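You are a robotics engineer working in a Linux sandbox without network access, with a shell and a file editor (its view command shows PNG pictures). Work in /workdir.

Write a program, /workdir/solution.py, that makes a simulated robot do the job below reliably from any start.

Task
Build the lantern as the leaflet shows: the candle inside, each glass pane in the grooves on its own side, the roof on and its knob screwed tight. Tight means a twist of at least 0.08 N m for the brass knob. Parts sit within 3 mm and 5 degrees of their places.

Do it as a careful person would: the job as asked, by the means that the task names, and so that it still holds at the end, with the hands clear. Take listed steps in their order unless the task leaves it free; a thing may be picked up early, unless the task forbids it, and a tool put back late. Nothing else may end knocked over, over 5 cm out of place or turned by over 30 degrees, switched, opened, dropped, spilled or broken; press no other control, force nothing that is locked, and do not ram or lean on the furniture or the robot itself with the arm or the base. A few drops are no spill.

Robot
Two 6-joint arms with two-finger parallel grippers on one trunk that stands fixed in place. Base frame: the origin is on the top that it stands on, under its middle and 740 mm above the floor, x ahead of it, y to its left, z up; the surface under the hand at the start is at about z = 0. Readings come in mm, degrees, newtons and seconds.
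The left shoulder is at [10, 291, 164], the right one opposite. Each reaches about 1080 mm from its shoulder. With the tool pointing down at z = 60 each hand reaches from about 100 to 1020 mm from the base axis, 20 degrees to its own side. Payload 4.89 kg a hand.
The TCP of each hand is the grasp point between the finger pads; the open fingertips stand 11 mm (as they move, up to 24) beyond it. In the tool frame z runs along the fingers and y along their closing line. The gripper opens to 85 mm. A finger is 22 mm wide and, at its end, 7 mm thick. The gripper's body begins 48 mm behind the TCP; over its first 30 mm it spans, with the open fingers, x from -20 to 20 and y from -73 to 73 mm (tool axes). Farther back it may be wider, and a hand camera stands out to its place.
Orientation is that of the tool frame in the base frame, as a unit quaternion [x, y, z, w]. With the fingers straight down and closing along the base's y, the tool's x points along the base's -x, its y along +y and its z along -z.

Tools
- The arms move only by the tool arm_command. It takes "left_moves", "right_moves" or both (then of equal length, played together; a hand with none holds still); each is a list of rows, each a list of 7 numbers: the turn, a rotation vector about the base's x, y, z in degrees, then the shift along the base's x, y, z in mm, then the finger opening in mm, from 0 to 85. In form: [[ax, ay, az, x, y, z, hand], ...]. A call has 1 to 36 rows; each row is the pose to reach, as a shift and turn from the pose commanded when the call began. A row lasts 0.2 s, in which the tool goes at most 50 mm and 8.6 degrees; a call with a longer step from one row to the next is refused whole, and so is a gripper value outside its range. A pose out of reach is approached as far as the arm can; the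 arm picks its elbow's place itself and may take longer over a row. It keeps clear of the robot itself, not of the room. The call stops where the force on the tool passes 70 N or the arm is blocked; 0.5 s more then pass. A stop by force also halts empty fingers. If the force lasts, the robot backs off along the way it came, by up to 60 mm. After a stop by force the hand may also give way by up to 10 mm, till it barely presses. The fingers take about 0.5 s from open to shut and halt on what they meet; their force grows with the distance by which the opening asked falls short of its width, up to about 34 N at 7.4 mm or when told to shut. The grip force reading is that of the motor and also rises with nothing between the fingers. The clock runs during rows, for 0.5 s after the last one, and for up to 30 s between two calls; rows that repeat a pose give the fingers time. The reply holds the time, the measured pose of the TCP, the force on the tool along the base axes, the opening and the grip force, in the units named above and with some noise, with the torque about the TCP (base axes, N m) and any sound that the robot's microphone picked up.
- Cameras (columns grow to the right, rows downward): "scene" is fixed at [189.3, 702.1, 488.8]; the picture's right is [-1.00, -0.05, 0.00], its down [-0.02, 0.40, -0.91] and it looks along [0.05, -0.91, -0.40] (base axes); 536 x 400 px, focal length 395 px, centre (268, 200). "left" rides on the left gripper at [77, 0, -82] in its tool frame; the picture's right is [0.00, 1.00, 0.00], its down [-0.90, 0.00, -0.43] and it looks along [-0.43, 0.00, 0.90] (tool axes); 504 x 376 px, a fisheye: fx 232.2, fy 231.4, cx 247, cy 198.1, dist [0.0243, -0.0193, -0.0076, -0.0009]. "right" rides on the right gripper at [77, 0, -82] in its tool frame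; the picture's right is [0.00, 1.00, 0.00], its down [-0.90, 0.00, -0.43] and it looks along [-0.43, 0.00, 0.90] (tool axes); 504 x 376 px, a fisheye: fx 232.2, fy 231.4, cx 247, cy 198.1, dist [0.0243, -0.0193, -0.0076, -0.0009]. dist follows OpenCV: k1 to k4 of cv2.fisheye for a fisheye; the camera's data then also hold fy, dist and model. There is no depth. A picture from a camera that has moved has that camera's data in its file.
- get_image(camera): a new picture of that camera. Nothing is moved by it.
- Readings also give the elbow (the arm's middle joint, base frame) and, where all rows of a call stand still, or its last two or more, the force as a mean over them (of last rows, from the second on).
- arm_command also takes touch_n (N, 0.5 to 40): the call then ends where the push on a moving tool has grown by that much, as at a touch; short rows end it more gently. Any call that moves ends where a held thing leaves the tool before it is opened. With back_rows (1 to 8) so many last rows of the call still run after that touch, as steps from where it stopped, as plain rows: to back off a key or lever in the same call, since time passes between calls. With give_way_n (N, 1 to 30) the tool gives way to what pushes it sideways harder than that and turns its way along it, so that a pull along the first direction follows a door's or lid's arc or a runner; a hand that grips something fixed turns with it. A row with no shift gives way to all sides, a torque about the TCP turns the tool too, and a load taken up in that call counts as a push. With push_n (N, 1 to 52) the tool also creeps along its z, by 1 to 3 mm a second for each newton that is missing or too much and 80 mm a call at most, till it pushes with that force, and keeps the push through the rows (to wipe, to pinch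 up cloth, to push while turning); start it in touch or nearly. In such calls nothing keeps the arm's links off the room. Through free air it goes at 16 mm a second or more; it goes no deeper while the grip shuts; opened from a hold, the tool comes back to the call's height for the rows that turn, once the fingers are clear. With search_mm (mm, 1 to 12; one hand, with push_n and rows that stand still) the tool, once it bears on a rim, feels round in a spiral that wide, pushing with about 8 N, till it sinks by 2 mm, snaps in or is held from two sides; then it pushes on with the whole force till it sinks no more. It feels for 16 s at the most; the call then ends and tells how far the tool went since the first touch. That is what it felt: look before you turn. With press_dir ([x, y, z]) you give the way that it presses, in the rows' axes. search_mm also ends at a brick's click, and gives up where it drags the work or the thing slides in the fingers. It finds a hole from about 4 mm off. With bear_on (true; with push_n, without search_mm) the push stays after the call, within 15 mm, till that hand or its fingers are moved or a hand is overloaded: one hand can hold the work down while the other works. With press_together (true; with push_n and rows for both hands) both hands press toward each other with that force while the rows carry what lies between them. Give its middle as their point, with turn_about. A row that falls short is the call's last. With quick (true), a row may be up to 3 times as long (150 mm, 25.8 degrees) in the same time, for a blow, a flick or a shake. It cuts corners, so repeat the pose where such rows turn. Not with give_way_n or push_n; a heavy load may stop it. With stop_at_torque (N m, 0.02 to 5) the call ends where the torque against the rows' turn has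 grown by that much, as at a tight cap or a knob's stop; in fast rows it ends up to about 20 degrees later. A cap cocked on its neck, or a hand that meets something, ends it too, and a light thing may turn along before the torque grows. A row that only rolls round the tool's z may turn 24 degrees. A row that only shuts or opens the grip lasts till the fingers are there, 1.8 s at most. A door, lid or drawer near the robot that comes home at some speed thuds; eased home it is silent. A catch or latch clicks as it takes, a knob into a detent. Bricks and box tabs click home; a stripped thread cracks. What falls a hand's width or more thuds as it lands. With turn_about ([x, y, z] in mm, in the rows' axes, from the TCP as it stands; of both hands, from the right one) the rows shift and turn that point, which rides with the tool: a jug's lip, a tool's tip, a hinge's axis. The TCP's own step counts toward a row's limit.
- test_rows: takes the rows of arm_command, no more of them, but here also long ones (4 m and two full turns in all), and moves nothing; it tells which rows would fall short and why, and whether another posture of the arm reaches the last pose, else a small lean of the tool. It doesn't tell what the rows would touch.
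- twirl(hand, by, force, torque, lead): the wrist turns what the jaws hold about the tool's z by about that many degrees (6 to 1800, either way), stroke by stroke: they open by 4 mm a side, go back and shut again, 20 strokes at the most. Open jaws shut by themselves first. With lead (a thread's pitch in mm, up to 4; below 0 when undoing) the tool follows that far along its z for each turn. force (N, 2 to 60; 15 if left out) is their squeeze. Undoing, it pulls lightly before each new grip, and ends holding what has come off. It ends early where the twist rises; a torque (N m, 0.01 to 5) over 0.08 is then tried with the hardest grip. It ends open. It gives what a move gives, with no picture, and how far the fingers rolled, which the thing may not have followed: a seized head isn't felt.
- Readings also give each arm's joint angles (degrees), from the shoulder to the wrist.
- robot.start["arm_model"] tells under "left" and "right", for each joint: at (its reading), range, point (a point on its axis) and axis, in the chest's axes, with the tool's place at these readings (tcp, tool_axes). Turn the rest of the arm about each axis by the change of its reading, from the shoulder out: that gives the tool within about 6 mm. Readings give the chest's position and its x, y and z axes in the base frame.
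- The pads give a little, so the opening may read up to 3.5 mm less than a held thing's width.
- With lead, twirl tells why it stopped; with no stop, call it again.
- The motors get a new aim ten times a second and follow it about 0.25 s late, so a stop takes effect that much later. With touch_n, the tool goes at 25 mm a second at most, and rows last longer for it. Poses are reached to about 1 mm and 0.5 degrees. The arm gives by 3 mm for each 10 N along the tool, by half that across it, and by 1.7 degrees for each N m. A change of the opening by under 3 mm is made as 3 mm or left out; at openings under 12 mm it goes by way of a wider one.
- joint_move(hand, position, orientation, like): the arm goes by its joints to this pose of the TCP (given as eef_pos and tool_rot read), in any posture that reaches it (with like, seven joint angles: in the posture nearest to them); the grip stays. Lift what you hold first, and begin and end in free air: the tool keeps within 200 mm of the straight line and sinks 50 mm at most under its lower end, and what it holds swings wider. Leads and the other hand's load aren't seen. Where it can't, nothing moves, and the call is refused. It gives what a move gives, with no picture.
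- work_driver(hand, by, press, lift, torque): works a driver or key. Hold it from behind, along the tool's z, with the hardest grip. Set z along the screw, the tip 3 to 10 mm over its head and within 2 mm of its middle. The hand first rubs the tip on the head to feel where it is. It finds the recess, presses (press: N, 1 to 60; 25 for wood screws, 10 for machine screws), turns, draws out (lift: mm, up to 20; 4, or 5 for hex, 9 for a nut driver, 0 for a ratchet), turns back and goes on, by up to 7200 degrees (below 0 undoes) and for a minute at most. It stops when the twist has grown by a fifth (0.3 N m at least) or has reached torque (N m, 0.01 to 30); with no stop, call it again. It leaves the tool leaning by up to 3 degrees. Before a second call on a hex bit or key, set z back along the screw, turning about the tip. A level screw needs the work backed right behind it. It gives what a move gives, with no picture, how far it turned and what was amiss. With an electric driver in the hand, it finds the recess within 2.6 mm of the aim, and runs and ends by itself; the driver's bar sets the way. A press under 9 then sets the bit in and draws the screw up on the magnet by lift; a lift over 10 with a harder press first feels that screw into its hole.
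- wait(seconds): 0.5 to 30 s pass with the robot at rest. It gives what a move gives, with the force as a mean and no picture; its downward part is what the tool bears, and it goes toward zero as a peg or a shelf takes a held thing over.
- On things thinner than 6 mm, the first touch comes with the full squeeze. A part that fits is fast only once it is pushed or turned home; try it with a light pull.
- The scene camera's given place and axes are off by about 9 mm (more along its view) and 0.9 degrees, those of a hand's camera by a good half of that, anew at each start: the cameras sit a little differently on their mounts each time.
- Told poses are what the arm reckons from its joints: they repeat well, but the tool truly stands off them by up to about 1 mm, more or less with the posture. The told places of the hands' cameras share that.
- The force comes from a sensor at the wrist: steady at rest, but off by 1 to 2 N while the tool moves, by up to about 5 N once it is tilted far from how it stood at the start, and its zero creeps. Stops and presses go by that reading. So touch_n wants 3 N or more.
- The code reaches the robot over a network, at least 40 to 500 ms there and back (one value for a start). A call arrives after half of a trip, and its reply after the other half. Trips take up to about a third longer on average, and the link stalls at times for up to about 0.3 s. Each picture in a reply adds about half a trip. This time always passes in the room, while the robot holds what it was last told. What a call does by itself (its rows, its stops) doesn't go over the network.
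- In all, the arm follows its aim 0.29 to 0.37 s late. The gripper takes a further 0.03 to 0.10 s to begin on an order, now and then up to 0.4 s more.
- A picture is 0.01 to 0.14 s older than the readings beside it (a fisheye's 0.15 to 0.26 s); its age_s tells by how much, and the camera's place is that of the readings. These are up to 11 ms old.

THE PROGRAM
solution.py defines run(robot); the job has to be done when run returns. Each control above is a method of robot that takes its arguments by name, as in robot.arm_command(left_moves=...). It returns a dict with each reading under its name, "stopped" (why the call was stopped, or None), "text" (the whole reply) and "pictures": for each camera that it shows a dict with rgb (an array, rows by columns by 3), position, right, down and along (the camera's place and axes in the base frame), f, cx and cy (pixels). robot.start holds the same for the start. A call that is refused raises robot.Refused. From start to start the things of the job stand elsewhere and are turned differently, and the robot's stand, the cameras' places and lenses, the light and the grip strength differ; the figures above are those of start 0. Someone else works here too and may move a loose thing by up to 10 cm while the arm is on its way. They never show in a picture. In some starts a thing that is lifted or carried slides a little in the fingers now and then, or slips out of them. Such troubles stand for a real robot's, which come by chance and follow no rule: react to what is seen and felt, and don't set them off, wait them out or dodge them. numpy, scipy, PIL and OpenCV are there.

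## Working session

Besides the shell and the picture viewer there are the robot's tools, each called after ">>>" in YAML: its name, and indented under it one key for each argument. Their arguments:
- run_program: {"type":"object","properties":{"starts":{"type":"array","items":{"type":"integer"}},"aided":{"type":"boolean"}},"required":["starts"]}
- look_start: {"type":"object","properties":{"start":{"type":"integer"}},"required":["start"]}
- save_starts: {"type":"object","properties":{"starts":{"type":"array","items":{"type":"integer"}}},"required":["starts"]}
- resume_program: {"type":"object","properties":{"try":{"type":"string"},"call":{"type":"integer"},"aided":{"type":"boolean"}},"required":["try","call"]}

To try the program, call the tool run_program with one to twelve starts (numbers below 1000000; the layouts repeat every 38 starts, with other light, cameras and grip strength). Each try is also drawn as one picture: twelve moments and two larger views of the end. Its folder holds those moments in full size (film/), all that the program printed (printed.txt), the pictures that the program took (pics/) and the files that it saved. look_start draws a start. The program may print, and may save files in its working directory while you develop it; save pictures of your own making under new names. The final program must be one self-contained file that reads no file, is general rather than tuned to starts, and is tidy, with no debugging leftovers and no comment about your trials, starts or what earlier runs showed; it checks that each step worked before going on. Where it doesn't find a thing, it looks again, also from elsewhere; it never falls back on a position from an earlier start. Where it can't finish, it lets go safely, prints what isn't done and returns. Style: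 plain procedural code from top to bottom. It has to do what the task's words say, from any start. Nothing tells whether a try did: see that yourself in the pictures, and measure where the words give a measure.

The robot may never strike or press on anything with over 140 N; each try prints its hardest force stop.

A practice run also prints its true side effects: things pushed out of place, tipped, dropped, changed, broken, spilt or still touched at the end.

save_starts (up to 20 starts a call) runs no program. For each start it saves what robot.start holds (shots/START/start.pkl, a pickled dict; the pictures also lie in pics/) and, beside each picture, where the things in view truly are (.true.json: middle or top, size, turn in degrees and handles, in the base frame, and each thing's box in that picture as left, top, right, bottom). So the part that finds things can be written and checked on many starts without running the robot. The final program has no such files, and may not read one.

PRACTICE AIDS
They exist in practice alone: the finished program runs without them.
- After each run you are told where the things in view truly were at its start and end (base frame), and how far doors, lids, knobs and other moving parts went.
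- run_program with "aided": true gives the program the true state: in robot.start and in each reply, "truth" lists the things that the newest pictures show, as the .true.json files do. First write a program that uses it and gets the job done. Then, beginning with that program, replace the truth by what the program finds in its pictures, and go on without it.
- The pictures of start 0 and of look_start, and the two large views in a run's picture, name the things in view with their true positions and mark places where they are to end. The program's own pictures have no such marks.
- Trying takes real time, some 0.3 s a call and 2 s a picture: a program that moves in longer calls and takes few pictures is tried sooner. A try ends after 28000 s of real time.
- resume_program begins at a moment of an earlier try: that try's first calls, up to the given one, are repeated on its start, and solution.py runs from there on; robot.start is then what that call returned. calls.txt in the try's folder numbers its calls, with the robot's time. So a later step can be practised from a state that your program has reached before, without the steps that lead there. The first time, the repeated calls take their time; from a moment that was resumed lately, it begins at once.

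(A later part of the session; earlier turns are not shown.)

```bash
cd /workdir; cat dev/dbg.py dev/xdrop.py dev/res.py dev/y.py dev/lib.py dev/ed.py dev/sum.sh dev/rs.sh dev/fl.py
```

```text
# ---- dev instrumentation (not part of the final program)
import pickle, time, traceback, copy
np.set_printoptions(suppress=True, linewidth=250, precision=2)
LOG = open('log.txt', 'a'); DBG = {'n': 0, 'calls': 0, 'truth': {}, 'quiet': 0}
def log(*a):
    print(f"[{DBG['calls']}]", *a, file=LOG); LOG.flush()
def ps(p):
    return f"{np.round(p[:3,3],2)} y{yaw_of(p):.2f} l{np.round(np.degrees(p[:2,2]),2)}"
def brief(h):
    r = state['reply']
    return f"{h[0]} t{r['time_s']} p{r[h+'_eef_pos']} F{r[h+'_wrist_force']} T{r[h+'_ft_torque']} gap {r[h+'_finger_gap']}"
def snapshot():
    return copy.deepcopy({k: v for k, v in state.items() if k not in ('robot', 'reply', 'last_fit', 'views')})
def hook(name, before=None, after=None):
    inner = globals()[name]
    def outer(*a, **k):
        if before: before(*a, **k)
        r = inner(*a, **k)
        if after: after(r, *a, **k)
        return r
    globals()[name] = outer
class Counted:
    def __init__(self, robot): self.robot = robot; self.Refused = robot.Refused; self.start = robot.start
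    def __getattr__(self, k):
        def call(**a):
            DBG['calls'] += 1
            r = getattr(self.robot, k)(**a)
            if k == 'get_image': DBG['truth'] = r.get('truth')
            if r.get('stopped') and 'touch_n' not in a or r.get('stopped') and 'as was asked' not in r['stopped']: log('STOP', k, r['stopped'][:110])
            extra = {x: y for x, y in r.items() if not x.startswith(('left', 'right', 'chest', 'time', 'truth', 'pictures', 'text', 'stopped', 'taken'))}
            if extra: log('EXTRA', k, extra)
            return r
        return call
def after_look(v, hand):
    DBG['n'] += 1; v['id'] = DBG['n']; v['hand'] = hand; v['truth'] = DBG['truth']
    pickle.dump({**v, 'state': snapshot()}, open(f"v{DBG['n']:03d}.pkl", 'wb'))
hook('look', after=after_look)
TN = {'base': 'lantern base', 'candle': 'battery candle', 'knob': 'brass knob', 'roof': 'copper roof', 'post': 'grooved post', 'pane': 'glass pane'}
def versus(name, pose, views):
    T = [t for v in views for t in (v.get('truth') or []) if t['name'] == TN.get(kind(name))]
    if not T: return ''
    c = apply(pose, UP * {'base': 15, 'candle': 17, 'knob': 13, 'roof': 32, 'post': 65, 'pane': 54}[kind(name)])
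    t = min(T[::-1], key=lambda t: np.linalg.norm(c - t['centre']))
    return f"| err {np.round(c - t['centre'], 1)} yaw {wrap(yaw_of(pose) - t['yaw'], 90) if name not in ('candle', 'knob') else 0:.1f} tilt {t['tilt']}"
def after_fit(r, views, name, pose, spread, *a, **k):
    if not DBG['quiet']:
        d = np.linalg.inv(pose) @ r[0]
        log(f"  fit {name} v{[v.get('id') for v in views]} s{spread[0]} q{r[1]} d{np.round(d[:3,3],2)} r{np.round(turn_of(d[:3,:3]),2)} {ps(r[0])}", versus(name, r[0], views))
hook('fit_edges', after=after_fit)
def quiet(*a, **k): DBG['quiet'] += 1
def after_refine(r, name, pose, views):
    DBG['quiet'] -= 1; log(f"  found {name} score {DBG['score']:.2f} moved {gap_between(pose, r[0])[0]:.1f} q{r[1].mean():.2f} {ps(r[0])}", versus(name, r[0], views))
hook('refine', quiet, after_refine)
hook('best_match', after=lambda r, *a, **k: DBG.update(score=r[1]))
hook('calibrate', after=lambda r, v: log('cal', *r))
hook('find_all', before=lambda views: log('FIND', [v.get('id') for v in views]), after=lambda r, v: log('missing', [n for n in (*PARTS, 'leaflet') if n not in state['things']]))
def before_take(name):
    log('TAKE', name, f"cpu {time.process_time():.0f}"); pickle.dump(snapshot(), open(f"state{DBG['calls']}.pkl", 'wb'))
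hook('take', before_take)
hook('put', lambda h: log('PUT', h, 'grip', ps(state[h]['held']['grip'])))
hook('weight_on', after=lambda r, h: log('  weight', round(r, 2)))
hook('shows', after=lambda r, name, pose, views: log('  shows', name, r, kind(name) == 'pane' and votes(views, apply(pose, lattice([-28, -14, 0, 14, 28], [0], [40, 70, 98]))[None], blocks(state['things'], [name]))[..., COLOURS.index(name)].mean()))
hook('best_grip', after=lambda r, name, places: name != 'red' and log('  plan', name, round(r[0], 1), r[1], f'lean {lean_of(r[2]):.0f}'))
hook('groove_evidence', after=lambda r, *a: log('  grooves', r))
def after_sink(r, h, name, seat, poses):
    part = tool_pose(h) @ np.linalg.inv(state[h]['held']['grip']); d = (part - seat)[:3, 3] @ tool_pose(h)[:3, :3]
    log(f"  peck {name} off {np.round(d[:2],1)} -> above {r:.1f}", brief(h))
hook('sink', after=after_sink)
def after_ends(r, view, name, pose, about, spread):
    d = np.linalg.inv(about) @ r @ np.linalg.inv(pose) @ about
    log(f"  ends {name} v{view['id']} d{np.round(d[[0,2],3],1)} pitch {turn_of(d[:3,:3])[1]:.1f}", versus(name, r, [view]))
hook('fit_ends', after=after_ends)
hook('spot_fallen', after=lambda r, name, views: log('SPOT', name, np.round(r[0][:3, 3]), f'yaw {yaw_of(r[0]):.0f} score {r[1]:.2f}'))
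hook('search_pose', after=lambda r, name, views, spot: log('  search', name, [v['id'] for v in views], np.round(waist_of(name, r)[:3, 3], 1), f'tilt {tilt_of(r):.1f}', versus(name, r, views)))
hook('right_way_up', before=lambda name, pose, views: kind(name) in HOLDER and log('  top', np.round([top_evidence(name, pose, v) for v in views], 2)))
hook('pick_up', before=lambda name, pose, views: log('PICK', name, f'tilt {tilt_of(pose):.1f}'), after=lambda r, *a: log('  picked', r, brief(state['hand'])))
hook('drag_free', before=lambda name, pose: log('DRAG', name), after=lambda r, *a: log('  dragged', brief(state['hand'])))
def before_over(h):
    log('HAND OVER', brief(h), ps(state[h]['held']['grip'])); pickle.dump(snapshot(), open(f"state{DBG['calls']}.pkl", 'wb'))
hook('hand_over', before_over, lambda r, h: log('  handed', brief(OTHER[h])))
hook('recover', lambda name: pickle.dump({**snapshot(), 'views': state['views']}, open(f"state{DBG['calls']}.pkl", 'wb')))
def print(*a, **k):
    if k: return __builtins__['print'](*a, **k) if isinstance(__builtins__, dict) else __builtins__.print(*a, **k)
    log('PRINT', *a)
def before_stock(*a):
    h = state['hand']; held = state[h]['held']
    log('STOCK', brief(h), held and held['name'])
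hook('take_stock', before_stock)
def after_overview(views, hand, *a):
    if DBG['n'] > 16:
        T = {(t['name'], tuple(t['centre'])): t for v in views for t in v['truth'] or []}
        for t in T.values():
            if 'holder' not in t['name'] and 'leaf' not in t['name'] and (t['tilt'] > 4 or t['foot_top_z'][0] < 2 and t['name'] in ('grooved post', 'glass pane')): log('  ODD', t)
hook('overview', after=after_overview)
_run = run
def run(robot):
    try: _run(Counted(robot)); log('END ok', state['reply']['time_s'], f"cpu {time.process_time():.0f}")
    except Exception: log('END crash', traceback.format_exc())
# experiment: take one part early, let it fall in transit, recover it and go on till it is built
PLAN = {}
def run(robot):
    try:
        begin(Counted(robot)); find_all(first_survey()); T=state['things']
        rng=np.random.default_rng(int(abs(T['base'][0,3]*100))+SEED)
        for name in NAMES:
            while next_part()!=name and name!='knob': work_on(next_part())
            take(name); h=state['hand']; lvl=travel_height(GRIP_HEIGHT[kind(name)])
            a=raised(state[h]['aim'],lvl); go(h,a)
            d=(T['base'][:3,3]-a[:3,3])*[1,1,0]; n=np.linalg.norm(d); b=shifted(a,d/n*rng.uniform(50,max(60,n-60))+vec(*rng.normal(0,15,2),0))
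            if clearance(h,[b],30).min()<0: b=frame([330,0,lvl],a[:3,:3]); travel(h,b); a=b; b=shifted(b,vec(60,0,0))
            P=steps_between(a,b,min(30,gap_between(a,b)[0]/5)); rows=[row_to(a,p,0 if k<len(P)-2 else WIDTH[kind(name)]+14) for k,p in enumerate(P)]
            order('arm_command',**{h+'_moves':rows+[rows[-1]]*3}); state[h].update(aim=tool_pose(h),gap=60.0,held=None); state['failed grips'].clear()
            log('DROPPED',name,ps(b)); sure=False; n=0
            while name not in state['built'] and n<6:
                try:
                    if not sure: take_stock(name,n)
                    elif name=='knob' and state[state['hand']]['held'] and not state[state['hand']]['held']['offers']: break
                    else: work_on(name)
                    sure=True
                except Trouble as e: print(f'At the {name}: {e}'); n+=1; sure=False
            log('RESULT',name,name in state['built'],n)
            if name not in state['built']: break
    except Exception: log('END crash',traceback.format_exc())
SEED=1; NAMES=[*POSTS,*PANES]
def restore(robot, run, n):
    s = pickle.load(open(f'/workdir/runs/{run}/v{n:03d}.pkl', 'rb'))['state'] if n < 1000 else pickle.load(open(f'/workdir/runs/{run}/state{n-1000}.pkl', 'rb'))
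    state.update(s); state['robot'] = Counted(robot); order('wait', seconds=0.5); DBG['n'] = 200
def tr(h, tag, *names):
    r = state['robot'].get_image(camera=h)
    log(tag, brief(h), [(t['name'], t['centre'], t['yaw'], t['tilt']) for t in r['truth'] if any(n in t['name'] for n in names)])
def run(robot):
    try:
        restore(robot,'031_start19',41); h=state['hand']; log(brief(h), ps(state[h]['aim']), state[h]['gap'])
        a=state[h]['aim']
        for d in (30,38,41,44,47,50,53):
            r=move(h,a@frame(d*UP),step=2,touch_n=4); log(d,r,brief(h))
        tr(h,'t','post','base'); look(h)
    except Exception: log(traceback.format_exc())
import sys, pickle, json, glob
sys.path.insert(0, '/workdir/dev')
from core import *
from PIL import Image
np.set_printoptions(suppress=True, linewidth=200, precision=2)
def ld(f): return pickle.load(open(f, 'rb'))
def save(im, name='a'): Image.fromarray(np.clip(im, 0, 255).astype(np.uint8)).save(f'/workdir/tmp/{name}.png')
def tile(ims, cols):
    ims = [i if i.ndim == 3 else np.dstack([i] * 3) for i in ims]
    h = max(i.shape[0] for i in ims); w = max(i.shape[1] for i in ims)
    W = np.zeros((h * ((len(ims) + cols - 1) // cols), w * cols, 3), np.uint8)
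    for k, i in enumerate(ims): W[k // cols * h:k // cols * h + i.shape[0], k % cols * w:k % cols * w + i.shape[1]] = np.clip(i, 0, 255)
    return W
def zoom(view, centre, half, s=6, pts=(), colour=(0, 255, 0)):
    c = np.round(project(view, centre)).astype(int)
    M = np.array([[s, 0, (half - c[0]) * s], [0, s, (half - c[1]) * s]], float)
    im = cv2.warpAffine(view['rgb'], M, (2 * half * s, 2 * half * s), flags=cv2.INTER_CUBIC)
    for p in (project(view, pts) if len(pts) else []):
        q = M @ np.r_[p, 1]
        if abs(q).max() < 1e4: cv2.circle(im, tuple(np.round(q * 16).astype(int)), 16, colour, -1, cv2.LINE_AA, 4)
    return im
def things(s):
    seen = {}
    for f in glob.glob(f'/workdir/shots/{s}/pics/*.true.json'):
        d = json.load(open(f))
        for t in (d if isinstance(d, list) else d.get('things', d)):
            seen[(t['name'], tuple(t['centre']))] = t
    return [t for k, t in sorted(seen.items())]
def load_modules(g, *names):
    for f in names: exec(open(f'/workdir/dev/{f}.py').read(), g)
def fitpic(k=0, half=None, s=None, size=400):
    views, seen, pose, values = state['last_fit']
    view, pts, pix, nrm = seen[k]
    m = project(view, apply(pose, pts)); c = (m.min(0) + m.max(0)) / 2
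    half = half or np.ptp(m, axis=0).max() / 2 + 8; s = size / 2 / half
    M = np.array([[s, 0, (half - c[0]) * s], [0, s, (half - c[1]) * s]], float)
    im = cv2.warpAffine(view['rgb'], M, (size, size), flags=cv2.INTER_CUBIC)
    for P, col in ((pix, (255, 0, 255)), (m, (0, 255, 0))):
        for p in P: cv2.circle(im, tuple(np.round(M @ np.r_[p, 1] * 16).astype(int)), 10, col, -1, cv2.LINE_AA, 4)
    return im
def load_all(g): load_modules(g, 'plan', 'find', 'fit', 'survey', 'job', 'fallen', 'rescue', 'main')
def lv(run, n):
    v = ld(f'/workdir/runs/{run}/v{n:03d}.pkl'); state.update(v.pop('state')); return v
def ps(p): return f"{np.round(p[:3,3],2)} y{yaw_of(p):.2f} l{np.round(np.degrees(p[:2,2]),2)}"
def gam(im, g=0.65): return 255 * (np.clip(im, 0, 255) / 255.) ** g
def sub(f, *pairs):
    s=open(f'/workdir/dev/{f}.py').read()
    for a,b in zip(pairs[::2],pairs[1::2]):
        assert s.count(a)==1,(f,a,s.count(a)); s=s.replace(a,b)
    open(f'/workdir/dev/{f}.py','w').write(s)
def func(f, name, new):
    import re
    s=open(f'/workdir/dev/{f}.py').read()
    a=s.index(f'def {name}(')
    m=re.search(r'\n\n\n(?=\S)', s[a:])
    b=a+m.start()+1 if m else len(s)
    open(f'/workdir/dev/{f}.py','w').write(s[:a]+new.strip('\n')+'\n'+s[b:] if new.strip() else s[:a]+s[b+2:])
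#!/bin/bash
# short summary of runs: sum.sh 018 [pattern]
for d in /workdir/runs/$1_start*; do echo "== $(basename $d)"; grep -E "${2:-STOP|EXTRA|PRINT|ODD|END|Error|missing \[.+\]}" $d/log.txt | cut -c1-${3:-200} | head -${4:-14}; done
#!/bin/bash
# rescue log: rs.sh RUN START [nlines] [skip]
sed -n '/DROPPED/,$p' /workdir/runs/$1_start$2/log.txt | grep -vE "found |FIND|STOCK|s4 q|weight|ODD|plan |  fit base" | cut -c1-${W:-190} | tail -n +${4:-1} | head -${3:-30}
from lib import *
import re,ast,time
load_all(globals())
NM={'battery candle':'candle','brass knob':'knob','copper roof':'roof','grooved post':'post 1'}
H={'candle':16.5,'knob':13,'roof':32,'post':65,'pane':54}
def cases():
  for d in sorted(glob.glob('/workdir/runs/029_start*')):
    run=d.split('/')[-1]; L=open(d+'/log.txt').read()
    over=ast.literal_eval(re.search(r'OVER (\[.*\])',L)[1])
    for t,ids in re.findall(r'FALLEN (\{.*\}) (\[.*\])',L):
        t=ast.literal_eval(t); ids=ast.literal_eval(ids)
        if len(ids)<2: continue
        views=[lv(run,i) for i in ids]; c=vec(*t['centre'])
        name=NM.get(t['name'])
        if not name:
            v=votes(views,(c+ring(28,0,16))[None],[])[0].mean(0)[:4]; name=max([p for p in PANES if p not in state['things']],key=lambda p:v[PANES.index(p)])
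        yield run,name,t,views,over
```

```bash
cd /workdir
for s in 031 033; do ls -d runs/${s}_*; done; W=170 dev/rs.sh 033 31 60 | grep -vE "SPOT|  ends" | tail -42
```

```text
runs/031_start10
runs/031_start11
runs/031_start19
runs/033_start10
runs/033_start19
runs/033_start22
runs/033_start31
[174] PUT right grip [  0.3    0.06 109.4 ] y-0.00 l[-0.03 -0.17]
[178]   fit post 1 v[39] s0 q[0.74] d[0.   0.16 0.  ] r[ 0.1  -0.   -0.02] [243.75 124.91 163.14] y169.83 l[-2.92  0.74] | err [  2.4  -0.2 -16. ] yaw -1.2 tilt 0
[182]   fit post 1 v[40] s0 q[0.57] d[-0.   -0.06  0.  ] r[-0.01 -0.   -0.02] [228.02 159.27  87.  ] y169.85 l[ 0.21 -0.11] | err [  1.3   0.1 -16. ] yaw -1.2 tilt 3
[191]   peck post 1 off [-0.   0.7] -> above 1.6 r t315.5 p[232.2, 172.8, 115.0] F[0.0, 0.4, 1.3] T[-0.05, -0.01, 0.01] gap 16.0
[195]   fit post 1 v[41] s2 q[0.19] d[-0.27 -1.39  0.  ] r[0.  0.  0.2] [231.83 174.2    4.  ] y170.23 l[0. 0.] | err [-67.2  10.2  49. ] yaw 0.2 tilt 101
[195]   shows post 1 False False
[195] PRINT At the post 1: the post 1 is not to be seen in its place
[230] missing ['post 1']
[242]   search post 1 [50, 51, 52] [297.3 166.3  21.6] tilt 78.2 | err [-1.7  2.3  1.6] yaw 3.5 tilt 101
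[250]   search post 1 [50, 51, 52, 53, 54] [299. 165.  26.] tilt 79.7 | err [-0.  1.  6.] yaw 15.3 tilt 101
[250]   fit post 1 v[50, 51, 52, 53, 54] s3 q[0.3  0.38 0.36 0.57 0.54] d[-2.96 -2.98  0.9 ] r[-0.61  0.51 -0.02] [360.98 158.65  10.45] y-83.98 l[-55.95   5.67] | err [-
[250]   top [-0.61 -0.5  -0.4  -0.87 -0.93]
[250] PICK post 1 tilt 101.0
[254]   fit post 1 v[55] s2 q[0.63] d[ 0.98 -0.02  0.24] r[ 0.01 -0.21 -0.  ] [234.37 172.47  35.28] y84.01 l[55.92 -5.88] | err [-1.2  1.8  2.8] yaw 4.0 tilt 101
[260]   picked True l t438.3 p[299.8, 165.3, 63.8] F[0.1, 0.4, -1.3] T[-0.06, 0.04, -0.01] gap 16.0
[260] HAND OVER l t438.3 p[299.8, 165.3, 63.8] F[0.1, 0.4, -1.3] T[-0.06, 0.04, -0.01] gap 16.0 [ 0.   11.24 65.  ] y-90.00 l[  0.  -57.3]
[266]   fit post 1 v[56] s2 q[0.6] d[-0.89 -2.21  0.  ] r[-0.    0.   -0.42] [390.64  -8.25 285.04] y59.51 l[-0.14  0.12] | err [-0.5 -0.1 -2. ] yaw -1.5 tilt 0
[270]   fit post 1 v[57] s2 q[0.36] d[0.38 0.31 0.  ] r[ 0.    0.   -0.73] [390.57  -7.76 285.04] y58.78 l[-0.14  0.12] | err [-0.6  0.4 -2. ] yaw -2.2 tilt 0
[270]   grooves [0.02 0.95 2.98 0.13]
[281]   fit post 1 v[58] s0 q[0.59] d[-0.   -0.11 -0.  ] r[-0.13  0.    0.09] [390.    -7.72 284.84] y148.96 l[-0.16  0.04] | err [-1.2  0.3 -1.2] yaw -1.0 tilt 0
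[281]   handed r t473.9 p[390.7, -8.1, 395.2] F[-0.2, 0.5, -0.1] T[-0.09, -0.02, 0.0] gap 16.3
[281] PUT right grip [ -1.09  -0.13 110.36] y179.91 l[0.32 0.13]
[285]   fit post 1 v[59] s0 q[0.59] d[ 0.   -0.05  0.  ] r[-0.04 -0.    0.06] [239.49 125.77 165.25] y-9.77 l[0.01 0.22] | err [ 0.5  0.  -0.8] yaw -0.8 tilt 0
[289]   fit post 1 v[60] s0 q[0.54] d[0.   0.03 0.  ] r[-0.11 -0.    0.09] [128.8  112.6   86.75] y-9.67 l[0.02 0.33] | err [ 0.8 -0.  -0.3] yaw -0.7 tilt 0
[298]   peck post 1 off [ 0.  -0.2] -> above -0.5 r t500.4 p[126.5, 99.8, 113.0] F[-0.3, 0.0, 1.1] T[-0.05, -0.07, 0.0] gap 16.0
[302]   fit post 1 v[61] s2 q[0.94] d[-0.7   0.18  0.  ] r[0.   0.   0.86] [126.92  99.8    4.  ] y-8.97 l[0. 0.] | err [-0.1 -0.2 -0. ] yaw 0.0 tilt 0
[302]   shows post 1 True False
[302] RESULT post 1 True 1
[302] TAKE post 2 cpu 116
[306]   fit post 2 v[62] s2 q[0.94] d[0.02 0.01 0.  ] r[ 0.    0.   -0.26] [ 394.85 -172.58    6.  ] y18.49 l[0. 0.] | err [-0.2  0.4 -0. ] yaw 2.5 tilt 0
[310]   fit post 2 v[63] s2 q[0.91] d[-0.12  0.54  0.  ] r[ 0.    0.   -1.08] [ 394.51 -172.14    6.  ] y16.71 l[0. 0.] | err [-0.5  0.9 -0. ] yaw 0.7 tilt 0
[310]   grooves [0.1  3.09 0.63 0.09]
[317]   fit post 2 v[64] s0 q[0.6] d[ 0.   -0.19 -0.  ] r[ 0.06 -0.    0.05] [ 394.7  -173.13    6.  ] y106.33 l[-0.12  0.04] | err [-0.4 -0.1  0. ] yaw 0.3 tilt 0
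[321] EXTRA arm_command {'heard': 'thud'}
[321] DROPPED post 2 [250.48  53.14 274.  ] y106.71 l[ 0. -0.]
[356] missing []
[356] TAKE post 2 cpu 147
[360]   fit post 2 v[73] s2 q[1.] d[0.   0.01 0.  ] r[ 0.    0.   -0.04] [277.31  12.65   0.  ] y18.72 l[0. 0.] | err [-0.7  1.7 -0. ] yaw -0.3 tilt 0
[364]   fit post 2 v[74] s2 q[1.] d[-0.01 -0.04  0.  ] r[ 0.    0.   -0.25] [277.95  12.11   0.  ] y19.15 l[0. 0.] | err [-0.   1.1 -0. ] yaw 0.1 tilt 0
[364]   grooves [0.07 2.1  1.8  0.09]
[370]   fit post 2 v[75] s0 q[0.86] d[ 0.61  0.   -0.  ] r[ 0.   -0.06 -0.01] [278.65  12.07  -0.  ] y109.46 l[-0.04  0.46] | err [ 0.6  1.6 -0. ] yaw 0.5 tilt 0
[372] PUT left grip [ -0.49   1.19 110.8 ] y90.01 l[-0.06 -0.13]
```

```bash
cd /workdir; sed -n '/DROPPED post 1/,/PUT right/p' runs/033_start31/log.txt | grep -E "post|ODD" | cut -c1-190 | head -14;  W=170 dev/rs.sh 033 31 200 | grep -vE "  ends" | sed -n '/DROPPED post 3/,$p' | head -32
```

```text
[123] DROPPED post 1 [342.72 -98.62 274.  ] y-73.34 l[0. 0.]
[158]   found post 4 score 0.81 moved 3.0 q0.86 [ 394.44 -173.67    6.  ] y17.99 l[0. 0.] | err [-0.6 -0.7 -0. ] yaw 2.0 tilt 0
[158]   found post 4 score 0.81 moved 3.0 q0.82 [ 394.58 -173.49    0.  ] y17.91 l[0. 0.] | err [-0.4 -0.5 -6. ] yaw 1.9 tilt 0
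[158]   found post 4 score 0.81 moved 3.0 q0.69 [ 394.41 -173.73   22.  ] y18.09 l[0. 0.] | err [-0.6 -0.7 16. ] yaw 2.1 tilt 0
[158]   found post 3 score 0.80 moved 5.0 q0.90 [ 407.34 -219.66    6.  ] y14.25 l[0. 0.] | err [-0.7  0.3  0. ] yaw -1.7 tilt 0
[158]   found post 3 score 0.80 moved 4.8 q0.84 [ 407.48 -219.37    0.  ] y13.01 l[0. 0.] | err [-0.5  0.6 -6. ] yaw -3.0 tilt 0
[158]   found post 3 score 0.80 moved 4.9 q0.62 [ 407.48 -219.45   22.  ] y-70.77 l[0. 0.] | err [-0.5  0.6 16. ] yaw 3.2 tilt 0
[158]   found post 2 score 0.80 moved 4.7 q0.81 [368.22 -80.73   6.  ] y10.56 l[0. 0.] | err [-0.8  0.3  0. ] yaw -5.4 tilt 0
[158]   found post 2 score 0.80 moved 5.4 q0.65 [367.96 -81.35   0.  ] y9.76 l[0. 0.] | err [-1.  -0.4 -6. ] yaw -6.2 tilt 0
[158]   found post 2 score 0.80 moved 4.7 q0.58 [368.24 -80.66  22.  ] y8.50 l[0. 0.] | err [-0.8  0.3 16. ] yaw -7.5 tilt 0
[158]   found post 1 score 0.70 moved 3.8 q0.75 [ 351.07 -105.68    6.  ] y13.86 l[0. 0.] | err [  0.1  -0.7 -16. ] yaw -5.1 tilt 0
[158]   found post 1 score 0.70 moved 3.7 q0.75 [ 351.17 -106.05    0.  ] y15.21 l[0. 0.] | err [  0.2  -1.1 -22. ] yaw -3.8 tilt 0
[158]   found post 1 score 0.70 moved 3.8 q0.80 [ 351.01 -105.65   22.  ] y17.83 l[0. 0.] | err [ 0.  -0.7 -0. ] yaw -1.2 tilt 0
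[158] SPOT post 1 [  68. -460.   14.] yaw 78 score 0.19
[406] DROPPED post 3 [239.11  39.9  274.  ] y-163.45 l[-0.  0.]
[441] missing ['post 3']
[441] SPOT post 3 [344.   0.  14.] yaw 6 score 0.79
[455]   search post 3 [90, 91, 92] [345.2   1.7  10.8] tilt 92.5 | err [0.2 0.7 2.8] yaw -0.2 tilt 90
[463]   search post 3 [90, 91, 92, 93, 94] [347.4   2.3  14.5] tilt 90.0 | err [2.4 1.3 6.5] yaw -0.1 tilt 90
[463]   fit post 3 v[90, 91, 92, 93, 94] s3 q[0.19 0.18 0.29 0.59 0.54] d[ 2.08 -2.72 -1.52] r[-0.14  0.   -1.08] [281.11  -3.61  11.15] y94.87 l[57.08  4.94] | err [0.9 
[463]   top [-0.02  0.11 -0.16  0.02  0.  ]
[463] PRINT At the post 3: cannot tell the top of the post 3 from its foot
[498] missing []
[498] SPOT post 3 [340.   0.  14.] yaw 6 score 0.76
[512]   search post 3 [103, 104, 105] [347.1   2.    8.8] tilt 89.3 | err [2.1 1.  0.8] yaw -1.2 tilt 90
[520]   search post 3 [103, 104, 105, 106, 107] [346.2   1.7  15. ] tilt 91.1 | err [1.2 0.7 7. ] yaw 0.5 tilt 90
[520]   fit post 3 v[103, 104, 105, 106, 107] s3 q[0.3  0.46 0.34 0.38 0.51] d[ 0.5  -2.97 -0.71] r[-0.02  0.55 -2.92] [280.73  -5.04  13.81] y96.42 l[57.08  4.77] | err 
[520]   top [-0.01 -0.02 -0.11 -0.03  0.  ]
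[520] PICK post 3 tilt 88.5
[524]   fit post 3 v[108] s2 q[0.68] d[-1.31  0.01  1.11] r[ 0.02 -0.11 -0.  ] [409.04   7.     8.01] y-85.33 l[-57.11  -4.66] | err [-0.7  0.7 -0. ] yaw -0.3 tilt 90
[529]   picked True l t887.2 p[384.1, 5.1, 55.9] F[0.4, 0.1, -0.3] T[-0.02, 0.03, -0.02] gap 16.0
[529] HAND OVER l t887.2 p[384.1, 5.1, 55.9] F[0.4, 0.1, -0.3] T[-0.02, 0.03, -0.02] gap 16.0 [-0.  17.9 25. ] y-90.00 l[  0.  -57.3]
[535]   fit post 3 v[109] s2 q[0.52] d[-1.62 -0.05 -0.  ] r[-0.    0.   -0.69] [394.14 -10.34 324.95] y59.41 l[ 0.02 -0.26] | err [-0.8 -0.6 -0.1] yaw -0.6 tilt 180
[539]   fit post 3 v[110] s2 q[0.3] d[ 0.59 -0.04  0.  ] r[0.  0.  0.5] [394.47  -9.85 324.95] y59.90 l[ 0.02 -0.26] | err [-0.5 -0.1 -0. ] yaw -0.1 tilt 180
[539] PRINT At the post 3: the post 3 is not where it was
[558] missing ['post 3']
[558] HAND OVER l t935.4 p[443.7, -26.1, 349.9] F[0.0, 0.5, -0.2] T[-0.08, 0.02, -0.01] gap 16.0 [-0.  17.9 25. ] y-90.00 l[  0.  -57.3]
[564]   fit post 3 v[115] s2 q[0.14] d[-1.22  0.4   0.  ] r[-0.   -0.   -2.71] [394.06  -9.54 325.18] y57.30 l[-0.04 -0.16] | err [-6.   3.3 -0.8] yaw -2.7 tilt 174
[564] PRINT At the post 3: the post 3 is not where it was
[583] missing ['post 3']
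[583] HAND OVER l t988.0 p[480.4, 75.3, 350.2] F[0.2, 0.6, -0.2] T[-0.08, 0.03, 0.0] gap 16.0 [-0.  17.9 25. ] y-90.00 l[  0.  -57.3]
[589]   fit post 3 v[120] s2 q[0.19] d[0.06 0.99 0.  ] r[ 0.    0.   -1.04] [394.3   -8.19 324.57] y58.72 l[-0.38 -0.15] | err [-6.1  4.6 -0.4] yaw -1.3 tilt 174
[589] PRINT At the post 3: the post 3 is not where it was
[608] missing ['post 3', 'leaflet']
[608] HAND OVER l t1040.2 p[374.6, 93.7, 349.8] F[0.0, 0.5, -0.2] T[-0.07, 0.01, -0.01] gap 16.0 [-0.  17.9 25. ] y-90.00 l[  0.  -57.3]
[614]   fit post 3 v[125] s2 q[0.13] d[ 0.97 -2.01  0.  ] r[-0.    0.    0.11] [397.59  -9.16 325.22] y60.11 l[ 0.07 -0.36] | err [-3.3  3.4 -0.8] yaw 0.1 tilt 174
```

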